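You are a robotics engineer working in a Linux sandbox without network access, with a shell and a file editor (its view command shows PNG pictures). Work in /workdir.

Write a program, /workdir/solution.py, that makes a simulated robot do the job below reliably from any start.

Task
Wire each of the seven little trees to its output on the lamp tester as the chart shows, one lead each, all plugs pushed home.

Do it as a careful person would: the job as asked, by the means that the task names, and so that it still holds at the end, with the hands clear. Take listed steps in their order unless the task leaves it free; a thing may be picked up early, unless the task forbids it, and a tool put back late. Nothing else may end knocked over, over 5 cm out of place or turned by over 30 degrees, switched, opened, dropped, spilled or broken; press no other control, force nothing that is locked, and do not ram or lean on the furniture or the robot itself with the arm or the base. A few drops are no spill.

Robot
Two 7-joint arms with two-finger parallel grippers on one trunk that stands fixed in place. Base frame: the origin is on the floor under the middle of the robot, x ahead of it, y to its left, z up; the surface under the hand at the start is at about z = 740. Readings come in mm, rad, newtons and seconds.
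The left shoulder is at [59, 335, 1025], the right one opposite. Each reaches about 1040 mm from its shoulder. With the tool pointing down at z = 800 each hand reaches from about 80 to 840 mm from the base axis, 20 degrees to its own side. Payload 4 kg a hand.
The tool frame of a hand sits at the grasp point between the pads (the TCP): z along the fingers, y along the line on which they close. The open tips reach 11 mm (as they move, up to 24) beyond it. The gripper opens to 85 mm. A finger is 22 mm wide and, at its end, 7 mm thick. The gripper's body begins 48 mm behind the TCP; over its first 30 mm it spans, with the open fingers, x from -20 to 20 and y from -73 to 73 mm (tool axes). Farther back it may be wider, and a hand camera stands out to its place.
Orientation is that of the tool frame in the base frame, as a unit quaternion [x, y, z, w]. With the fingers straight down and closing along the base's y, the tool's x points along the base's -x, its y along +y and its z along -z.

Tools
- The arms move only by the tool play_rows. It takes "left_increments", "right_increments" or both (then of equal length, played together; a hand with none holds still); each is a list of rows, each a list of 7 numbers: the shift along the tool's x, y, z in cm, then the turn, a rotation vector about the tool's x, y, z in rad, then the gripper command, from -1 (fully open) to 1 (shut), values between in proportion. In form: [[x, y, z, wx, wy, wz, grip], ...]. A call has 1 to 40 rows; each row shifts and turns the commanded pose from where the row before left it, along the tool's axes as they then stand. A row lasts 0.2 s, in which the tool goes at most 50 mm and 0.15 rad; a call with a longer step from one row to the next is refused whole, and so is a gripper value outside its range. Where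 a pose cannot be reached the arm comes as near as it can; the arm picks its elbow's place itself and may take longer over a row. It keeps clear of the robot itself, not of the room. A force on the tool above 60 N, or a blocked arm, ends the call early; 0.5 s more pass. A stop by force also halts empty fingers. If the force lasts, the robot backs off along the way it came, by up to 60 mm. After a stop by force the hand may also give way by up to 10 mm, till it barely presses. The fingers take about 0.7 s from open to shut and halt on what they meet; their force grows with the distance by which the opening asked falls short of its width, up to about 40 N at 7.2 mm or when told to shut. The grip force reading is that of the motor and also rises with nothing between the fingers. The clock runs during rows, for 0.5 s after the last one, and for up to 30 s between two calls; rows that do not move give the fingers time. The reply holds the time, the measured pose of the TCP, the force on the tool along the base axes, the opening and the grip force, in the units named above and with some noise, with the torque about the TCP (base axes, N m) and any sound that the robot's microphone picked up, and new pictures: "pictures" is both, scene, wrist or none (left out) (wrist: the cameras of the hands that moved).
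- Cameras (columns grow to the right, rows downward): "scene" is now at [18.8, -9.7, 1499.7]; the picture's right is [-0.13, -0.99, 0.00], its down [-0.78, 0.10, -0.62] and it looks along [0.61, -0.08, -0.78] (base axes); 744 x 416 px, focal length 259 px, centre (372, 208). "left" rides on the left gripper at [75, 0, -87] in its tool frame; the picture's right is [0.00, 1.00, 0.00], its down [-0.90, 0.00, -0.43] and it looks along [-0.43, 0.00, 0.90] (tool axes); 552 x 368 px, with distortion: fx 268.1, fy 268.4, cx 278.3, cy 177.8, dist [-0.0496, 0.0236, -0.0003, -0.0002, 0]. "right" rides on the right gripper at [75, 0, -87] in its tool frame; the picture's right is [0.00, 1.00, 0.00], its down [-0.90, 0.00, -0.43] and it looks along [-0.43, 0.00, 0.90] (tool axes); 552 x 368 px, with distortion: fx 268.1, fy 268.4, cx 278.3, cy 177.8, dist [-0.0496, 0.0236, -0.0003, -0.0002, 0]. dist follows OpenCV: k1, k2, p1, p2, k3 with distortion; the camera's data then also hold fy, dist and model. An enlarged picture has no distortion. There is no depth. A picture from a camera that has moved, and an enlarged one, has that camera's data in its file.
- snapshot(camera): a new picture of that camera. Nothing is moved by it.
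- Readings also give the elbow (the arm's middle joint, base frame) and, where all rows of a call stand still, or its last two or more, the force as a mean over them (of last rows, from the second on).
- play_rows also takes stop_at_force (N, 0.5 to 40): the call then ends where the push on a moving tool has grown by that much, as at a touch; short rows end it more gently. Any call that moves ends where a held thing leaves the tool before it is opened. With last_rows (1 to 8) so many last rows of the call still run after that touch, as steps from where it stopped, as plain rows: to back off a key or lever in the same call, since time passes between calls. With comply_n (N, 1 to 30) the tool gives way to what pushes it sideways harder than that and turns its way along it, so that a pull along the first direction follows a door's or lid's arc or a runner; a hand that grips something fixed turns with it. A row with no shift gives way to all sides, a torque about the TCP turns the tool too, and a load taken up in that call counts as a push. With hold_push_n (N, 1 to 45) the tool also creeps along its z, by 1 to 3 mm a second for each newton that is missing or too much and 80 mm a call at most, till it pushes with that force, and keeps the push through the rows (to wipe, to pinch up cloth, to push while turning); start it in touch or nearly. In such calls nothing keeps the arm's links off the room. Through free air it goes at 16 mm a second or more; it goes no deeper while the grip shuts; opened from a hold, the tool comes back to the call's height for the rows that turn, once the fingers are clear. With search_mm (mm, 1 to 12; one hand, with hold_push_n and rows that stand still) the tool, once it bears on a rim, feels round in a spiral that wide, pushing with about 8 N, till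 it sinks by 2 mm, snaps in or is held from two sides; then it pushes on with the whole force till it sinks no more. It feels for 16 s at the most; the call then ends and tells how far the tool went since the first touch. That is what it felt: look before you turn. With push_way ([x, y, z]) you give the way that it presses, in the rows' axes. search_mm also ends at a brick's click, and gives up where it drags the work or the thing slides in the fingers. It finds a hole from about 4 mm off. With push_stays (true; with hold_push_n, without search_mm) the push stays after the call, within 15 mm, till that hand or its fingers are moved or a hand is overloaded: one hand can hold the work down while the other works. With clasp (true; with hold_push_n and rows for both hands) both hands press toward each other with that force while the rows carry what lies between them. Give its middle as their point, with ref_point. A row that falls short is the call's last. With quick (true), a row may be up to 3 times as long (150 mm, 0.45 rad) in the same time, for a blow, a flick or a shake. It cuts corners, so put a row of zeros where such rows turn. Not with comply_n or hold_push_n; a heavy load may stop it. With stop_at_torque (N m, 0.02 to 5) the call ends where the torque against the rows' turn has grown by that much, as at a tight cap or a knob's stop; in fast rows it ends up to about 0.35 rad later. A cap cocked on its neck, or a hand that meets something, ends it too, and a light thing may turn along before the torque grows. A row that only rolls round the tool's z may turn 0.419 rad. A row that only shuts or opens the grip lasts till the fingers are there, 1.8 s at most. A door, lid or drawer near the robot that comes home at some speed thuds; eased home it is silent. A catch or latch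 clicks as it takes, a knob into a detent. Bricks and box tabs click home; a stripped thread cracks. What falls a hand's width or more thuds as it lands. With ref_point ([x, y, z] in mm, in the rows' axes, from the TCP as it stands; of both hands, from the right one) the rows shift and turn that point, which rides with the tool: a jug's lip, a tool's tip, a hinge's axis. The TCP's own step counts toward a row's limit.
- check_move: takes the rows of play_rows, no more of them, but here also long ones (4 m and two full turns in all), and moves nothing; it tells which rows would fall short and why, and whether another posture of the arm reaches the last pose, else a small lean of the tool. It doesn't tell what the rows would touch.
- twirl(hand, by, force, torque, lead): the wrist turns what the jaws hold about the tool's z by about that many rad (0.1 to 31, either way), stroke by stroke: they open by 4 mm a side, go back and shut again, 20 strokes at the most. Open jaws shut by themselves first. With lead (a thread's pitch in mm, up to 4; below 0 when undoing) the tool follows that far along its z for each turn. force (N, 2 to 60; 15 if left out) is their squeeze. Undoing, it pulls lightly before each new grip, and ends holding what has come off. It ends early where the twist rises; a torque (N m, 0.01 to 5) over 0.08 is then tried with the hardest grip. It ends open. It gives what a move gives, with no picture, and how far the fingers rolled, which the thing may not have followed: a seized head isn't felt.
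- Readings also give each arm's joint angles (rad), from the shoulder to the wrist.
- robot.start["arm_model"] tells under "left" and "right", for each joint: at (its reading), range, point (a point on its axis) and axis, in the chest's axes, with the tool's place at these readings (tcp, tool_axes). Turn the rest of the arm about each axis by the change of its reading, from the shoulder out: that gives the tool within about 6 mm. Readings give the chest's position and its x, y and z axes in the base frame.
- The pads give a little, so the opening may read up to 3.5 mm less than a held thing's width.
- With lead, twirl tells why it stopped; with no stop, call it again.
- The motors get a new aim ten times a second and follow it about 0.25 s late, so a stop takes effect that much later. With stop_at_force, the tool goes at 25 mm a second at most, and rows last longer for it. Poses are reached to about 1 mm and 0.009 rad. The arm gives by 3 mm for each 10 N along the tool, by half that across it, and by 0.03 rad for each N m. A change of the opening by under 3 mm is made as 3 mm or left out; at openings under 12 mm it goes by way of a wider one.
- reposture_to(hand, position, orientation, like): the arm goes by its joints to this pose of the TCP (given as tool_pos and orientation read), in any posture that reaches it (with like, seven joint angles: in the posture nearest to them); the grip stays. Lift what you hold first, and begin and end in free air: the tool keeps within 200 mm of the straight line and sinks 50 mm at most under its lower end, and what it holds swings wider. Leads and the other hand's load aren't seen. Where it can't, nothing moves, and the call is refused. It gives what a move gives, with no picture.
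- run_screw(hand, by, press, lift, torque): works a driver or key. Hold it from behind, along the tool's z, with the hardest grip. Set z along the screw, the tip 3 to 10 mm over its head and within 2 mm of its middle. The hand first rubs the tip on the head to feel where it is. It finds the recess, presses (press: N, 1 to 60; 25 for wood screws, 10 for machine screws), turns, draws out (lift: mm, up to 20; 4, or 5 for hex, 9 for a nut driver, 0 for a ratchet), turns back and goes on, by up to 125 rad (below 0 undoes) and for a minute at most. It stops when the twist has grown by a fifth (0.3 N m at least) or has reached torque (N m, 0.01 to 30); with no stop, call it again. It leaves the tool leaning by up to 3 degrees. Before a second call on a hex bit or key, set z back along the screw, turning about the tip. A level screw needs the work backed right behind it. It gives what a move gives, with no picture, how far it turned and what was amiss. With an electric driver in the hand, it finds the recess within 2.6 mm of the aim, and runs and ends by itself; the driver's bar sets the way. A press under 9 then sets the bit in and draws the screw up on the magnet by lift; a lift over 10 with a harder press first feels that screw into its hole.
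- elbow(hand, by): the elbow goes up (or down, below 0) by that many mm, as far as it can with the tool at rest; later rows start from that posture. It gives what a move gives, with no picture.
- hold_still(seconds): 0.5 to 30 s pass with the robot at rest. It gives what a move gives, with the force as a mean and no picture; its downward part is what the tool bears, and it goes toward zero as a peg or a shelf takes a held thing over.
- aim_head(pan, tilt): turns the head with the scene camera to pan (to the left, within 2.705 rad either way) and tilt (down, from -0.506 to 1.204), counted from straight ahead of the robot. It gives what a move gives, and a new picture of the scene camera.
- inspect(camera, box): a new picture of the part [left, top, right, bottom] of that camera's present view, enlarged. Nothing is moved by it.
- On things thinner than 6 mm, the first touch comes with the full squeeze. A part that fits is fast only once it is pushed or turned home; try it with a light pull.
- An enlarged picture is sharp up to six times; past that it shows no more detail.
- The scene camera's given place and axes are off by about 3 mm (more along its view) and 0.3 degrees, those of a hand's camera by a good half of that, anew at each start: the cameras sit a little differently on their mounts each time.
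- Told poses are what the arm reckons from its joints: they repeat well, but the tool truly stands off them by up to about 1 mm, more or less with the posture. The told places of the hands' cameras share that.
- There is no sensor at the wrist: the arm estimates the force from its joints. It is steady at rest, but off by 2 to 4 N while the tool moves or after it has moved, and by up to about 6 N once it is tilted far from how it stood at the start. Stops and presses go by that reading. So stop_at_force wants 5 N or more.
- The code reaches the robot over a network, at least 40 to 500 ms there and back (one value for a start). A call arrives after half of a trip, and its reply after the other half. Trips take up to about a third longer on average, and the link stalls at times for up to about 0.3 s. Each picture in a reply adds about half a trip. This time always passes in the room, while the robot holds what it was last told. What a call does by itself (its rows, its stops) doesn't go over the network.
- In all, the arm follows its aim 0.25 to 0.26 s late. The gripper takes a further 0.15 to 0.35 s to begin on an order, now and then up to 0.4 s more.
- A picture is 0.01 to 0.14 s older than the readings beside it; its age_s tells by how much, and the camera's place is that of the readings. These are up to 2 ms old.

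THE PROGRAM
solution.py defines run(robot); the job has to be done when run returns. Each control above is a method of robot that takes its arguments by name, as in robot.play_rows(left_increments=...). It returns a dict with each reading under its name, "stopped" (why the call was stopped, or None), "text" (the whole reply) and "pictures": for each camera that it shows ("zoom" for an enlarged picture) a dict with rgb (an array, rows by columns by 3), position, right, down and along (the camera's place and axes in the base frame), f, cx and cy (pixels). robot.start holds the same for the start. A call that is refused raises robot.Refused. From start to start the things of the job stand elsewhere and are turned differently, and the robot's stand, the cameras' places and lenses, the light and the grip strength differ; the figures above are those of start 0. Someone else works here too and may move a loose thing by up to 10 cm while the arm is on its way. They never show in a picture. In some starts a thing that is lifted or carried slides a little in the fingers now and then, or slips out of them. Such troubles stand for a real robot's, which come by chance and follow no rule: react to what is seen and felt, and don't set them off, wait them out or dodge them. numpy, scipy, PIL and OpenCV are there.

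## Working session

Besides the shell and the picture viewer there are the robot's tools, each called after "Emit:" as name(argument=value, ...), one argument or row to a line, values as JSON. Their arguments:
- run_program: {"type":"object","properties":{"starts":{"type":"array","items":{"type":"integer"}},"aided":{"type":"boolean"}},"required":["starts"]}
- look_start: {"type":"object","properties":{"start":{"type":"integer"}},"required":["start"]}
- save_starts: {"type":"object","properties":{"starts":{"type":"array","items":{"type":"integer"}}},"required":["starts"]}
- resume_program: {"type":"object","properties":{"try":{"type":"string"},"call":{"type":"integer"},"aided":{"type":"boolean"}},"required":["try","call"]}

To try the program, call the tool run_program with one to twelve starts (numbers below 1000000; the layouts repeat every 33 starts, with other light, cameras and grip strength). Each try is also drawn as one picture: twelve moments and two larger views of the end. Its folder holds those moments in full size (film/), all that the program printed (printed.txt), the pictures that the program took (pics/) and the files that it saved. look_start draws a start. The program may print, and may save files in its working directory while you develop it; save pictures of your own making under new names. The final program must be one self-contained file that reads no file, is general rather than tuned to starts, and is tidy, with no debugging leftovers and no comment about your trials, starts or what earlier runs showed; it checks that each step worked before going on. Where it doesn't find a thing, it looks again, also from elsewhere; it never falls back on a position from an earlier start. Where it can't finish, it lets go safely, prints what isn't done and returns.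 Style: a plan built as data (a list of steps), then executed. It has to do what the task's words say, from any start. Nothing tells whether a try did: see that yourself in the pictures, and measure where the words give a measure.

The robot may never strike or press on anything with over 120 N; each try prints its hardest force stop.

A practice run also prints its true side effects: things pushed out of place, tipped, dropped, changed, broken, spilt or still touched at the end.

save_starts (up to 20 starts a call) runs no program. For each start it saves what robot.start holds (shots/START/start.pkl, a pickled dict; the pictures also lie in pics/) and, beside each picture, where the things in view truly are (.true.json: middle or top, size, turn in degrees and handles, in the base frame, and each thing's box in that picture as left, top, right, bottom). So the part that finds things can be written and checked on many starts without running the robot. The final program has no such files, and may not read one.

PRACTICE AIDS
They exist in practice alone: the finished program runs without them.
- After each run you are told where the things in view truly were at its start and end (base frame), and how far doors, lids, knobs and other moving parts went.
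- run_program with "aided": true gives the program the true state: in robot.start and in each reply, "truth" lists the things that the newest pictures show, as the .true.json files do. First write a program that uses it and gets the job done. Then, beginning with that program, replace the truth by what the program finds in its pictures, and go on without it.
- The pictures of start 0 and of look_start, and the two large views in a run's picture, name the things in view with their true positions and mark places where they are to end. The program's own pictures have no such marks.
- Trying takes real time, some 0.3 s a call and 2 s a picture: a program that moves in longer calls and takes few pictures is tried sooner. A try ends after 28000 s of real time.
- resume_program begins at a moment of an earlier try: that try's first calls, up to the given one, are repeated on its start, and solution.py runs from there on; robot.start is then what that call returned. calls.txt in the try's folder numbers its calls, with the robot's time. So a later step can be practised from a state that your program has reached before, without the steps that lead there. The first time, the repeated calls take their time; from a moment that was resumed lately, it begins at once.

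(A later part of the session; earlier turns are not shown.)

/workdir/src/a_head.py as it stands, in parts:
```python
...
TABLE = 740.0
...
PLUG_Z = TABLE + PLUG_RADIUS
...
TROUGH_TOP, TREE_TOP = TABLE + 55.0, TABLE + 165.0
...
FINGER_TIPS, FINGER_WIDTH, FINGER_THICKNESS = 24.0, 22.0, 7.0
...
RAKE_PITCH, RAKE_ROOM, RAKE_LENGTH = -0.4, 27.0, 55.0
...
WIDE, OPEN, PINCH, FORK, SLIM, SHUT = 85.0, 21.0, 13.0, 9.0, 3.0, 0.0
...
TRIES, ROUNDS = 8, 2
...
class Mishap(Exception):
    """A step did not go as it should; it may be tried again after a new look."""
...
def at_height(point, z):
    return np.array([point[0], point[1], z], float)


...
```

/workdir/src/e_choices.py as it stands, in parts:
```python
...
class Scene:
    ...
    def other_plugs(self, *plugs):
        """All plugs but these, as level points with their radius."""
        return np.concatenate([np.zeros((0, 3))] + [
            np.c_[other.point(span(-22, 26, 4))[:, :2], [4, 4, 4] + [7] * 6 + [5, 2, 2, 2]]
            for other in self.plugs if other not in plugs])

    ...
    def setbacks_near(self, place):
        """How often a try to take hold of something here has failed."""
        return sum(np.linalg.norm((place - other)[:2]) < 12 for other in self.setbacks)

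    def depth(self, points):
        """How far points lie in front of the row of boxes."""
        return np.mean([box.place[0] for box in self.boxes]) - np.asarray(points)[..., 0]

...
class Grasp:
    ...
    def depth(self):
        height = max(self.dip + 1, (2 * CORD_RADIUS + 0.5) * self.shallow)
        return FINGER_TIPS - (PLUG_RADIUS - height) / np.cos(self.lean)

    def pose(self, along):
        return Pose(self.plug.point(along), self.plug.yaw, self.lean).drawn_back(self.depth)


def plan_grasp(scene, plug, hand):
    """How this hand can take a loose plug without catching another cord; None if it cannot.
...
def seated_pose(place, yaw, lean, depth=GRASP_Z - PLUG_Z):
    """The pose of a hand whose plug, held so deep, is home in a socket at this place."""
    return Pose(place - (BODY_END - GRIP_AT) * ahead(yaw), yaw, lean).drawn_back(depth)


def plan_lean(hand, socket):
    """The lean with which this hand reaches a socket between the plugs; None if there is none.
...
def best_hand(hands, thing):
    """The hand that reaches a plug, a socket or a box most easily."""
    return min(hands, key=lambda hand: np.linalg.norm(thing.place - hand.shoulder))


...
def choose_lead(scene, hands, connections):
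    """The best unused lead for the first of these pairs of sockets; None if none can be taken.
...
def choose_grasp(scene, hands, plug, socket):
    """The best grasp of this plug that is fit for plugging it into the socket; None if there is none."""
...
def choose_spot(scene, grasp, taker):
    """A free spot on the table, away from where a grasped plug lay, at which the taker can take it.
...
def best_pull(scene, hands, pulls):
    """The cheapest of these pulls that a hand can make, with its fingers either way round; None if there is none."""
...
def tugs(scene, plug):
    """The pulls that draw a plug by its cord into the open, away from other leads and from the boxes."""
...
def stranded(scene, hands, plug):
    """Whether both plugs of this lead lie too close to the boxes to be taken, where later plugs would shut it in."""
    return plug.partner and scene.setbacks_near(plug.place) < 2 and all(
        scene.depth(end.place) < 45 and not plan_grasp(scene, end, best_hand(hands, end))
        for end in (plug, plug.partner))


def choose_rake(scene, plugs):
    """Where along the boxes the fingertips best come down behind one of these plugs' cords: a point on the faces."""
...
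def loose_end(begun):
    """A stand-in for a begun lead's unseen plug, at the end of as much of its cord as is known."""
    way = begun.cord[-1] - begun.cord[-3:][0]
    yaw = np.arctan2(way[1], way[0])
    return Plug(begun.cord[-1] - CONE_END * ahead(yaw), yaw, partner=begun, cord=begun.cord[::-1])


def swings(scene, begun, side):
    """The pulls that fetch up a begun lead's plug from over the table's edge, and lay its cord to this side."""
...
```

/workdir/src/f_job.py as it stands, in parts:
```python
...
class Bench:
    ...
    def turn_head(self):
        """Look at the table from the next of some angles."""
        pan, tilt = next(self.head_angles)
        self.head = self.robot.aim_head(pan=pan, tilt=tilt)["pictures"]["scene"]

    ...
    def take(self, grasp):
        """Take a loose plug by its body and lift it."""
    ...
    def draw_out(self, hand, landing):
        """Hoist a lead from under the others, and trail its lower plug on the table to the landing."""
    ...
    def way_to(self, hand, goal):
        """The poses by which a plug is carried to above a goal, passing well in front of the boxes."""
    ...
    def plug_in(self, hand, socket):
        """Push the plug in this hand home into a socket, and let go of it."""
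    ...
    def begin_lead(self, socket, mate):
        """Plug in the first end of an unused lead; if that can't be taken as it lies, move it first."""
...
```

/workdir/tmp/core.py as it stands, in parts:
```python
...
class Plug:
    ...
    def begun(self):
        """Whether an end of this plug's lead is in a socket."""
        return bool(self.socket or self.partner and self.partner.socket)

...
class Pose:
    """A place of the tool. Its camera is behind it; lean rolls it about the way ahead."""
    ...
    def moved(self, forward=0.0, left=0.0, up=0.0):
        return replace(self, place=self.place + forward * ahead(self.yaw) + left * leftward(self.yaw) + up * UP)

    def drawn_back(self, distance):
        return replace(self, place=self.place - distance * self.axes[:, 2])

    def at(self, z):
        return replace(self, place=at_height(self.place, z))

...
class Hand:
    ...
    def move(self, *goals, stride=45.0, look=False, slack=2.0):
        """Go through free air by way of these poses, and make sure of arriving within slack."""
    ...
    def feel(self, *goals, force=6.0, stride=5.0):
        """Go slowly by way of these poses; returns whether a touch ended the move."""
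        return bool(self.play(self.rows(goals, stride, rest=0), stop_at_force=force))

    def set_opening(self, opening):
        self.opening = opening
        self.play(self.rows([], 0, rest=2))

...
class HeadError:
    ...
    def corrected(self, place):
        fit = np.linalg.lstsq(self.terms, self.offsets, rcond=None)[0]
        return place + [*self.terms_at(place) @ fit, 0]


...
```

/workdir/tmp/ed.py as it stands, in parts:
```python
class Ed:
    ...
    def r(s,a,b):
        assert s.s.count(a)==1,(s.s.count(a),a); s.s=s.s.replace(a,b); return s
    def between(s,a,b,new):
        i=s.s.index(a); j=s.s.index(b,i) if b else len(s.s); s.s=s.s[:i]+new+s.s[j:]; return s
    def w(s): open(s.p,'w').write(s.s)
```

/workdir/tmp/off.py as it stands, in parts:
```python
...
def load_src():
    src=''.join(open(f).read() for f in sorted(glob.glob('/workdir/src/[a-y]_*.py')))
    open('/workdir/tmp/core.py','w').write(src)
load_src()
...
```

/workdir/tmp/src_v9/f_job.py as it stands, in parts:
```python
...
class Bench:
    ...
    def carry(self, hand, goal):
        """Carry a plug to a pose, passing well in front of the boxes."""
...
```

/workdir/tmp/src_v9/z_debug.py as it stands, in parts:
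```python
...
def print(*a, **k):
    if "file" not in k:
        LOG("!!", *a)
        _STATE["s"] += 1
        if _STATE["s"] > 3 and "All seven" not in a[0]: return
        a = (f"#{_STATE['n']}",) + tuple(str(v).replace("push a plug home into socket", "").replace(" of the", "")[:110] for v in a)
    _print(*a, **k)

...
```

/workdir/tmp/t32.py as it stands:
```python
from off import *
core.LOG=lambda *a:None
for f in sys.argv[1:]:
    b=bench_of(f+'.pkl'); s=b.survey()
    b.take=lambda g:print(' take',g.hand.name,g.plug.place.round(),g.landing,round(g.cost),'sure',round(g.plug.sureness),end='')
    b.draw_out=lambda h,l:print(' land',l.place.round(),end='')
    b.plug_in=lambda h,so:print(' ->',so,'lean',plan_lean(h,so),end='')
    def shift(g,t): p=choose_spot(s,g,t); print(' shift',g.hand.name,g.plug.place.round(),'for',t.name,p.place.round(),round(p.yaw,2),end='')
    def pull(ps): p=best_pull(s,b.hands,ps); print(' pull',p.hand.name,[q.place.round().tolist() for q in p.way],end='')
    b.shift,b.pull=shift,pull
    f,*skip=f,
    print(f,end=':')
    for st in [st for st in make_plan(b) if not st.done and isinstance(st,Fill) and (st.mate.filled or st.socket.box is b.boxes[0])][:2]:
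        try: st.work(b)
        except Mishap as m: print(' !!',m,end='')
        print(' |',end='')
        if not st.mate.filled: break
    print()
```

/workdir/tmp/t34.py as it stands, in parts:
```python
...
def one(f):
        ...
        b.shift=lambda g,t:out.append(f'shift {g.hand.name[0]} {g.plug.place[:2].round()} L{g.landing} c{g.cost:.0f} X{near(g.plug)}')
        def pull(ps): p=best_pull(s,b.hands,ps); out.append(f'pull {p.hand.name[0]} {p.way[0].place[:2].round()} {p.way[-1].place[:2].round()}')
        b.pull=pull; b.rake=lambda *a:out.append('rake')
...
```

```bash
cd /workdir/tmp; python - <<'X'
from ed import Ed
e=Ed('e_choices.py')
e.r('''    return plug.partner and scene.setbacks_near(plug.place) < 2 and all(
        scene.depth(end.place) < 45 and not plan_grasp(scene, end, best_hand(hands, end))
        for end in (plug, plug.partner))
''','''    return plug.partner and all(scene.depth(end.place) < 45 and not plan_grasp(scene, end, best_hand(hands, end))
                                for end in (plug, plug.partner))
''')
e.r('''    options = []
    for plug in plugs:
        in_the_way = np.r_[scene.other_plugs(), scene.tails]
''','''    in_the_way, options = np.r_[scene.other_plugs(), scene.tails], []
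    for plug in plugs:
''')
e.w()
f=Ed('f_job.py')
f.r('''        self.carry(hand, seated_pose(guess, yaw, lean, hand.depth).moved(-42))
''','''        before = seated_pose(guess, yaw, lean, hand.depth).moved(-42)
        hand.move(*self.way_to(hand, before), stride=28, slack=5)
        hand.move(before, stride=12, look=True)
        if not hand.holds_plug:
            raise Mishap("the plug slipped")
''')
f.r('''    def pull(self, pulls):
        """Make the best of these pulls at a cord."""
        pull = best_pull(self.scene, self.hands, pulls)
''','''    def pull(self, pull):
        """Pinch a cord and pull it."""
''')
f.r('''    def let_go(self):''','''    def rake(self, place):
        """Feel for a box's face at this place, lower the fingertips along it, and draw out the cord before it."""
        face = Pose(at_height(self.head_error.corrected(place), TABLE + 17), 0.0, pitch=RAKE_PITCH)
        hand, start = best_hand(self.hands, face), face.drawn_back(FINGER_TIPS).moved(-25)
        self.setbacks.append(place)
        hand.opening = SLIM
        hand.move(start.drawn_back(75).at(TREE_TOP + 45), start.drawn_back(75), start.drawn_back(25), start)
        hand.feel(start.moved(20), stride=3)
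        LOG("rake", hand.name, place, hand.pose.place - start.place)
        hand.feel(hand.pose.moved(-2.5), hand.pose.moved(-2.5, up=-17), stride=3)
        LOG("rake down", hand.pose.place - start.place)
        if hand.feel(hand.pose.moved(up=1), hand.pose.moved(-RAKE_LENGTH, up=1), force=8):
            raise Mishap("the cord is caught")
        hand.move(hand.pose.moved(12, up=25))

    def let_go(self):''')
f.between('''    def begin_lead(self''','''

@dataclass
class Steady''','''    def begin_lead(self, socket, mate, choosy):
        """Plug in the first end of an unused lead; if that can't be taken as it lies, move it first.

        While choosy, leads are also moved lest they get shut in, or lest the hands have to pass one on.
        """
        scene, finisher = self.scene, best_hand(self.hands, mate)
        if not scene.unused:
            self.turn_head()
            raise Mishap("no unused lead is to be seen")
        for plug in filter(scene.beside_box, scene.unused):
            if grasp := plan_grasp(scene, plug, best_hand(self.hands, plug)):
                return self.shift(grasp, grasp.hand)
        if choosy and (plugs := [plug for plug in scene.unused if stranded(scene, self.hands, plug)]):
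            return self.free(plugs)
        later = [pair for pair in self.connections if socket not in pair and not any(end.filled for end in pair)]
        grasp, landing = choose_lead(scene, self.hands, [(socket, mate)] + later)
        if not grasp or choosy and grasp.hand is not finisher and plan_lean(finisher, socket) is not None:
            return self.free([plug for plug in scene.unused if finisher.side * np.sin(plug.yaw) > 0] or scene.unused)
        if not grasp.fit_to_plug_in:
            return self.shift(grasp, grasp.hand)
        LOG("first", socket, grasp.hand.name, grasp.plug.place, grasp.plug.yaw, grasp.landing, grasp.lean, grasp.cost, "to", landing.place, landing.yaw)
        self.take(grasp)
        self.draw_out(grasp.hand, landing)
        self.plug_in(grasp.hand, socket)

    def finish_lead(self, socket, begun):
        """Plug in the loose end of a begun lead; if that can't be taken as it lies, either hand lays it down anew."""
        hand, plug = best_hand(self.hands, socket), begun.partner
        if plug and plug.sureness > 6:
            grasp = choose_grasp(self.scene, self.hands, plug, socket)
            LOG("second", socket, plug.place, plug.yaw, plug.sureness, grasp and (grasp.hand.name, grasp.landing, grasp.lean, round(grasp.cost)))
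            if grasp:
                self.take(grasp)
                return self.plug_in(grasp.hand, socket)
            for giver in sorted(self.hands, key=lambda other: other is not hand):
                if grasp := plan_grasp(self.scene, plug, giver):
                    return self.shift(grasp, hand)
        if not plug and begun.overhangs:
            if swing := best_pull(self.scene, self.hands, swings(self.scene, begun, hand.side)):
                return self.pull(swing)
        self.free([plug or loose_end(begun)])

    def free(self, plugs):
        """Tug one of these plugs into the open by its cord; a cord too close to a box for that is raked out."""
        if tug := best_pull(self.scene, self.hands, (tug for plug in plugs for tug in tugs(self.scene, plug))):
            return self.pull(tug)
        self.rake(choose_rake(self.scene, plugs))

    def shift(self, grasp, taker):
        """Take a plug and lay it down in the open, for the same hand or the other."""
        hand, spot = grasp.hand, choose_spot(self.scene, grasp, taker)
        LOG("shift", grasp.plug.place, hand.name, spot.place, spot.yaw)
        self.take(grasp)
        spot, way = spot.at(PLUG_Z + hand.depth), [hand.pose]
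        if hand.feel(*self.way_to(hand, spot), spot.moved(up=22), stride=8):
            self.setbacks.append(grasp.plug.place)
            hand.move(*way, stride=15, slack=5)
            raise Mishap("the lead is caught or has slipped")
        hand.feel(spot)
        hand.set_opening(OPEN)
''')
f.r("bench.begin_lead(self.socket, self.mate)","bench.begin_lead(self.socket, self.mate, choosy=self.tries <= TRIES // 2)")
f.r('''        spot, way = spot.at(PLUG_Z + hand.depth), [hand.pose]
        if hand.feel(*self.way_to(hand, spot), spot.moved(up=22), stride=8):
            self.setbacks.append(grasp.plug.place)
            hand.move(*way, stride=15, slack=5)
            raise''','''        spot = spot.at(PLUG_Z + hand.depth)
        if hand.feel(*self.way_to(hand, spot), spot.moved(up=22), stride=8):
            self.setbacks.append(grasp.plug.place)
            raise''')
f.w()
e=Ed('e_choices.py')
e.r("return min(options, key=lambda option: option[0])[1:] if options else None","return min(options, key=lambda option: option[0])[1:] if options else (None, None)")
e.r('''    """The best unused lead for the first of these pairs of sockets; None if none can be taken.

    Returns the grasp of one plug and the landing of the other. Each finished lead covers a part
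    of the table, so the choice leaves for every later pair a lead with a plug in the open.
    A lead whose far end is not in sight, and may lie on a box, goes first. The hand that is not
    on the tree's side comes in only if the other can do nothing.
''','''    """The best unused lead for the first of these pairs of sockets: (grasp of one plug, landing of the other).

    Each finished lead covers a part of the table, so the choice leaves for every later pair a lead
    with a plug in the open. A lead whose far end is not in sight, and may lie on a box, goes first.
    The hand on the tree's side comes before the other. Both results are None if no lead can be taken.
''')
e.w()
X
python - <<'X'
import re
for n in ('t32.py','t34.py'):
    s=open('/workdir/tmp/'+n).read()
    s=s.replace("def pull(ps): p=best_pull(s,b.hands,ps); ","def pull(p): ")
    s=s.replace("b.shift,b.pull=shift,pull","b.shift,b.pull=shift,pull; b.rake=lambda p:print(' rake',p.round(),end='')")
    open('/workdir/tmp/'+n,'w').write(s)
X
python t32.py 044_start46/sv264 044_start46/sv303 044_start44/sv128 044_start44/sv156 044_start44/sv188 044_start44/sv288 044_start44/sv384 044_start44/sv437 040_start27/sv249 | cut -c1-230
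```

```text
044_start46/sv264: take right [ 449. -335.  747.] 41 126 sure 40 land [ 426. -210.  765.] -> socket 3 of the tester lean 0.0 |
044_start46/sv303: take right [ 453. -286.  747.] -10.0 0 sure 41 land [ 456. -300.  765.] -> socket 3 of the tester lean 0.0 |
044_start44/sv128: take left [477. 139. 747.] -10.0 0 sure 37 -> socket 4 of the long trough lean -0.0 | take left [478. 254. 747.] -10.0 0 sure 44 land [483. 255. 765.] -> socket 4 of the tester lean -0.0 |
044_start44/sv156: take left [476. 137. 747.] -10.0 0 sure 37 -> socket 4 of the long trough lean -0.0 | take left [464. 216. 747.] -10.0 0 sure 43 -> socket 2 of the long trough lean -0.0 |
044_start44/sv188: take left [477. 139. 747.] 41 30 sure 38 -> socket 4 of the long trough lean -0.0 | rake [633.  75. 742.] |
044_start44/sv288: take left [490. 140. 747.] -10.0 90 sure 37 -> socket 4 of the long trough lean -0.0 | rake [633.  75. 742.] |
044_start44/sv384: shift left [494. 115. 747.] for left [553. 120. 765.] 1.8 | rake [633.  74. 742.] |
044_start44/sv437: rake [633.  75. 742.] |
040_start27/sv249: shift right [ 500. -327.  747.] for left [475. 240. 765.] 2.17 | take left [567. 308. 747.] -10.0 0 sure 27 land [505. 375. 765.] -> socket 1 of the tester lean -0.0 |
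```

```bash
cd /workdir/tmp; python - <<'X'
from ed import Ed
e=Ed('e_choices.py')
e.r("""        return grasp.cost + covered + 100 * (not grasp.fit_to_plug_in) + 5000 * (grasp.hand is not finishers[turn])
""","""        awkward = (grasp.cost + 100 * (not grasp.fit_to_plug_in)) / (2 if turn else 1)  # the table clears in time
        return awkward + covered + 5000 * (grasp.hand is not finishers[turn])
""").w()
X
python t32.py 044_start46/sv264 | cut -c1-200; grep inspect ../runs/044_start44/calls.txt | awk '{printf "%s ",$1}' | cut -c1-150; cd ..; ./build.sh 7 0 044_start44/sv128
```

```text
044_start46/sv264: take right [ 463. -292.  747.] -10.0 40 sure 39 land [ 426. -240.  765.] -> socket 3 of the tester lean 0.0 |
4 5 6 7 8 14 15 21 22 28 29 35 36 62 63 69 70 76 77 87 88 101 102 125 126 154 155 179 180 200 201 224 225 245 246 269 270 290 291 314 315 335 336 337 
```

```bash
cd /workdir; ls; ls src; wc -l src/*.py; cat build.sh final.sh; ls runs | tail -5
```

```text
build.sh
final.sh
pics
runs
shots
solution.py
src
start0
tmp
a_head.py
b_boxes.py
c_leads.py
d_hands.py
e_choices.py
f_job.py
z_debug.py
  166 src/a_head.py
  244 src/b_boxes.py
  223 src/c_leads.py
  238 src/d_hands.py
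  395 src/e_choices.py
  442 src/f_job.py
   91 src/z_debug.py
 1799 total
#!/bin/bash
# build.sh [steps] [snaps] [run/svNNN]  -> development build
cd /workdir; cat src/[a-z]_*.py > solution.py; echo "STEPS, SNAPS = ${1:-99}, ${2:-0}" >> solution.py
[ -n "$3" ] && python - "$3" >> solution.py <<'X'
import sys,pickle,zlib,base64,numpy as np
d=pickle.load(open('runs/'+sys.argv[1]+'.pkl','rb')); del d['cams']; d['head']={k:v for k,v in d['head'].items() if k!='rgb'}
for b in d['boxes']: b['looks']=b['looks'].round().astype(np.uint8)
print('RESUME = "%s"'%base64.b64encode(zlib.compress(pickle.dumps(d))).decode())
X
python -m pyflakes solution.py 2>/dev/null; python -c "import ast;ast.parse(open('solution.py').read())"
#!/bin/bash
cd /workdir; cat src/[a-y]_*.py | grep -vE '^\s*(if plug: )?(LOG|SNAP)\(' > solution.py
python - <<'Y'
s=open('/workdir/solution.py').read().rstrip('\n')+'\n'; open('/workdir/solution.py','w').write(s)
Y
python -m pyflakes solution.py; python -m pycodestyle --max-line-length=125 solution.py 2>/dev/null | head -20; python -c "import ast;ast.parse(open('solution.py').read())"; wc solution.py
044_start51
044_start52
044_start86
044_start88
044_start93
```

Emit:
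resume_program(
  try="044_start44",
  call=102,
)

```text
start 44: the program ran to its end; ended at 435 s after 96 calls; force stops 0; side effects: none; picture: runs/045_start44/film.png
truly, at the start (base frame, mm): test lead middle [427.0, 55.0, 743.0]; lead plug middle [436.0, 299.0, 747.0], turned 177.0 degrees; lead plug middle [420.0, -189.0, 747.0], turned -1.0 degrees; test lead middle [445.0, -118.0, 742.0]; lead plug middle [440.0, 126.0, 747.0], turned -179.0 degrees; lead plug middle [452.0, -362.0, 747.0], turned 2.0 degrees; test lead middle [489.0, 21.0, 743.0]; lead plug middle [497.0, 265.0, 747.0], turned -2.0 degrees; lead plug middle [479.0, -222.0, 747.0], turned 177.0 degrees; test lead middle [561.0, -82.0, 744.0]; lead plug middle [581.0, 147.0, 747.0], turned -160.0 degrees; lead plug middle [509.0, -311.0, 747.0], turned 8.0 degrees; test lead middle [538.0, -4.0, 744.0]; lead plug middle [565.0, 238.0, 747.0], turned 175.0 degrees; lead plug middle [514.0, -246.0, 747.0], turned -22.0 degrees; test lead middle [528.0, -121.0, 743.0]
truly, at the end (base frame, mm): test lead middle [425.0, 55.0, 742.0]; lead plug middle [435.0, 299.0, 747.0], turned 12.0 degrees; lead plug middle [419.0, -188.0, 747.0], turned 31.0 degrees; test lead middle [436.0, -118.0, 742.0]; lead plug middle [431.0, 125.0, 747.0], turned -178.0 degrees; lead plug middle [451.0, -362.0, 747.0], turned 3.0 degrees; test lead middle [470.0, 21.0, 743.0]; lead plug middle [492.0, 261.0, 747.0], turned -12.0 degrees; lead plug middle [478.0, -221.0, 747.0], turned 177.0 degrees; test lead middle [548.0, -39.0, 744.0]; lead plug middle [574.0, 185.0, 747.0], turned 19.0 degrees; lead plug middle [485.0, -264.0, 747.0], turned 179.0 degrees; test lead middle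 [539.0, 83.0, 751.0]; lead plug middle [637.0, -78.0, 770.0], turned -87.0 degrees; lead plug middle [637.0, 248.0, 770.0], turned 95.0 degrees; test lead middle [546.0, -41.0, 751.0]
#96 All seven trees are wired.
```

```bash
cd /workdir; ls runs/045_start44 | head -50; cat runs/045_start44/log.txt | cut -c1-220 | head -120; cat runs/045_start44/printed.txt | tail
```

```text
calls.txt
film
film.png
log.txt
moves.txt
pics
printed.txt
solution.py
sv002.jpg
sv002.pkl
sv023.jpg
sv023.pkl
sv036.jpg
sv036.pkl
sv060.jpg
sv060.pkl
sv075.jpg
sv075.pkl
sv096.jpg
sv096.pkl
#0 0s plan [6, 4, 2, 1, 3, 5, 7]
#2 0s survey 14 ([633.0, -82.0], -0.1) ([633.6, 212.0], -0.2) ([631.8, -334.0], -0.1)
#2 0s second socket 4 of the long trough [477.55 138.24 747.  ] 1.92 36.97 ('left', -10.0, 0, 0)
#3 227s hover [12.58  6.32] 0.03 False
#5 230s touch 0.0 False
#10 240s rings [0.   0.62] [ 4.   -0.02  0.  ]
#12 247s push True [ 2.77 -0.21] 0.0 lean -0.0 cam -0.38
#17 257s press True [-21.41   5.6 ] [-25.0, 4.7, 6.8] 9.2
#23 265s survey 14 ([633.0, -82.0], -0.1) ([633.6, 212.0], -0.2) ([631.8, -334.0], -0.1)
#23 265s shift [610.25 235.79 747.  ] left [562.77 375.   765.  ] 1.68
#24 269s hover [ 0.05 -1.2 ] 0.01 False
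#26 273s touch 0.63 False
#36 292s survey 14 ([633.0, -82.0], -0.1) ([633.6, 212.0], -0.2) ([631.8, -334.0], -0.1)
#36 292s first socket 4 of the tester left [552.2  234.14 747.  ] 1.46 -10.0 0 40.0 to [492.77 150.   765.  ] 1.84
#37 297s hover [-0.99 -0.8 ] 0.0 False
#39 300s touch 3.6 True
#47 338s rings [0.   0.   0.64 0.  ] [2.  0.5 0. ]
#49 344s push True [ 3.61 -0.48] -0.8 lean -0.0 cam -0.25
#54 354s press True [-21.06   2.47] [-25.6, 9.5, 6.6] 10.0
#60 363s survey 14 ([633.0, -82.0], 0.2) ([633.6, 212.0], 0.0) ([631.8, -334.0], -0.1)
#60 363s second socket 2 of the long trough [441.7  177.84 747.  ] 1.68 42.4 None
#60 363s shift [441.7  177.84 747.  ] left [502.77 150.   765.  ] 2.03
#61 368s hover [-1.32 -0.14] -0.03 False
#63 371s touch 0.3 False
#75 392s survey 14 ([633.0, -82.0], 0.2) ([633.6, 212.0], 0.0) ([631.8, -334.0], -0.1)
#75 392s second socket 2 of the long trough [488.3  166.89 747.  ] 1.33 42.84 ('left', -10.0, 0, 0)
#76 396s hover [-0.19 -1.  ] 0.01 False
#78 399s touch 0.1 False
#83 408s rings [0.   0.61 0.06] [ 1.  -0.5  0. ]
#85 417s push True [ 2.99 -0.85] 0.1 lean -0.0 cam -0.12
#90 427s press True [-21.85   5.41] [-25.4, 1.8, 6.9] 8.9
#96 435s survey 14 ([633.0, -82.0], -0.1) ([633.6, 212.0], -0.2) ([631.8, -334.0], -0.1)
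#96 435s !! All seven trees are wired.
#96 All seven trees are wired.
```

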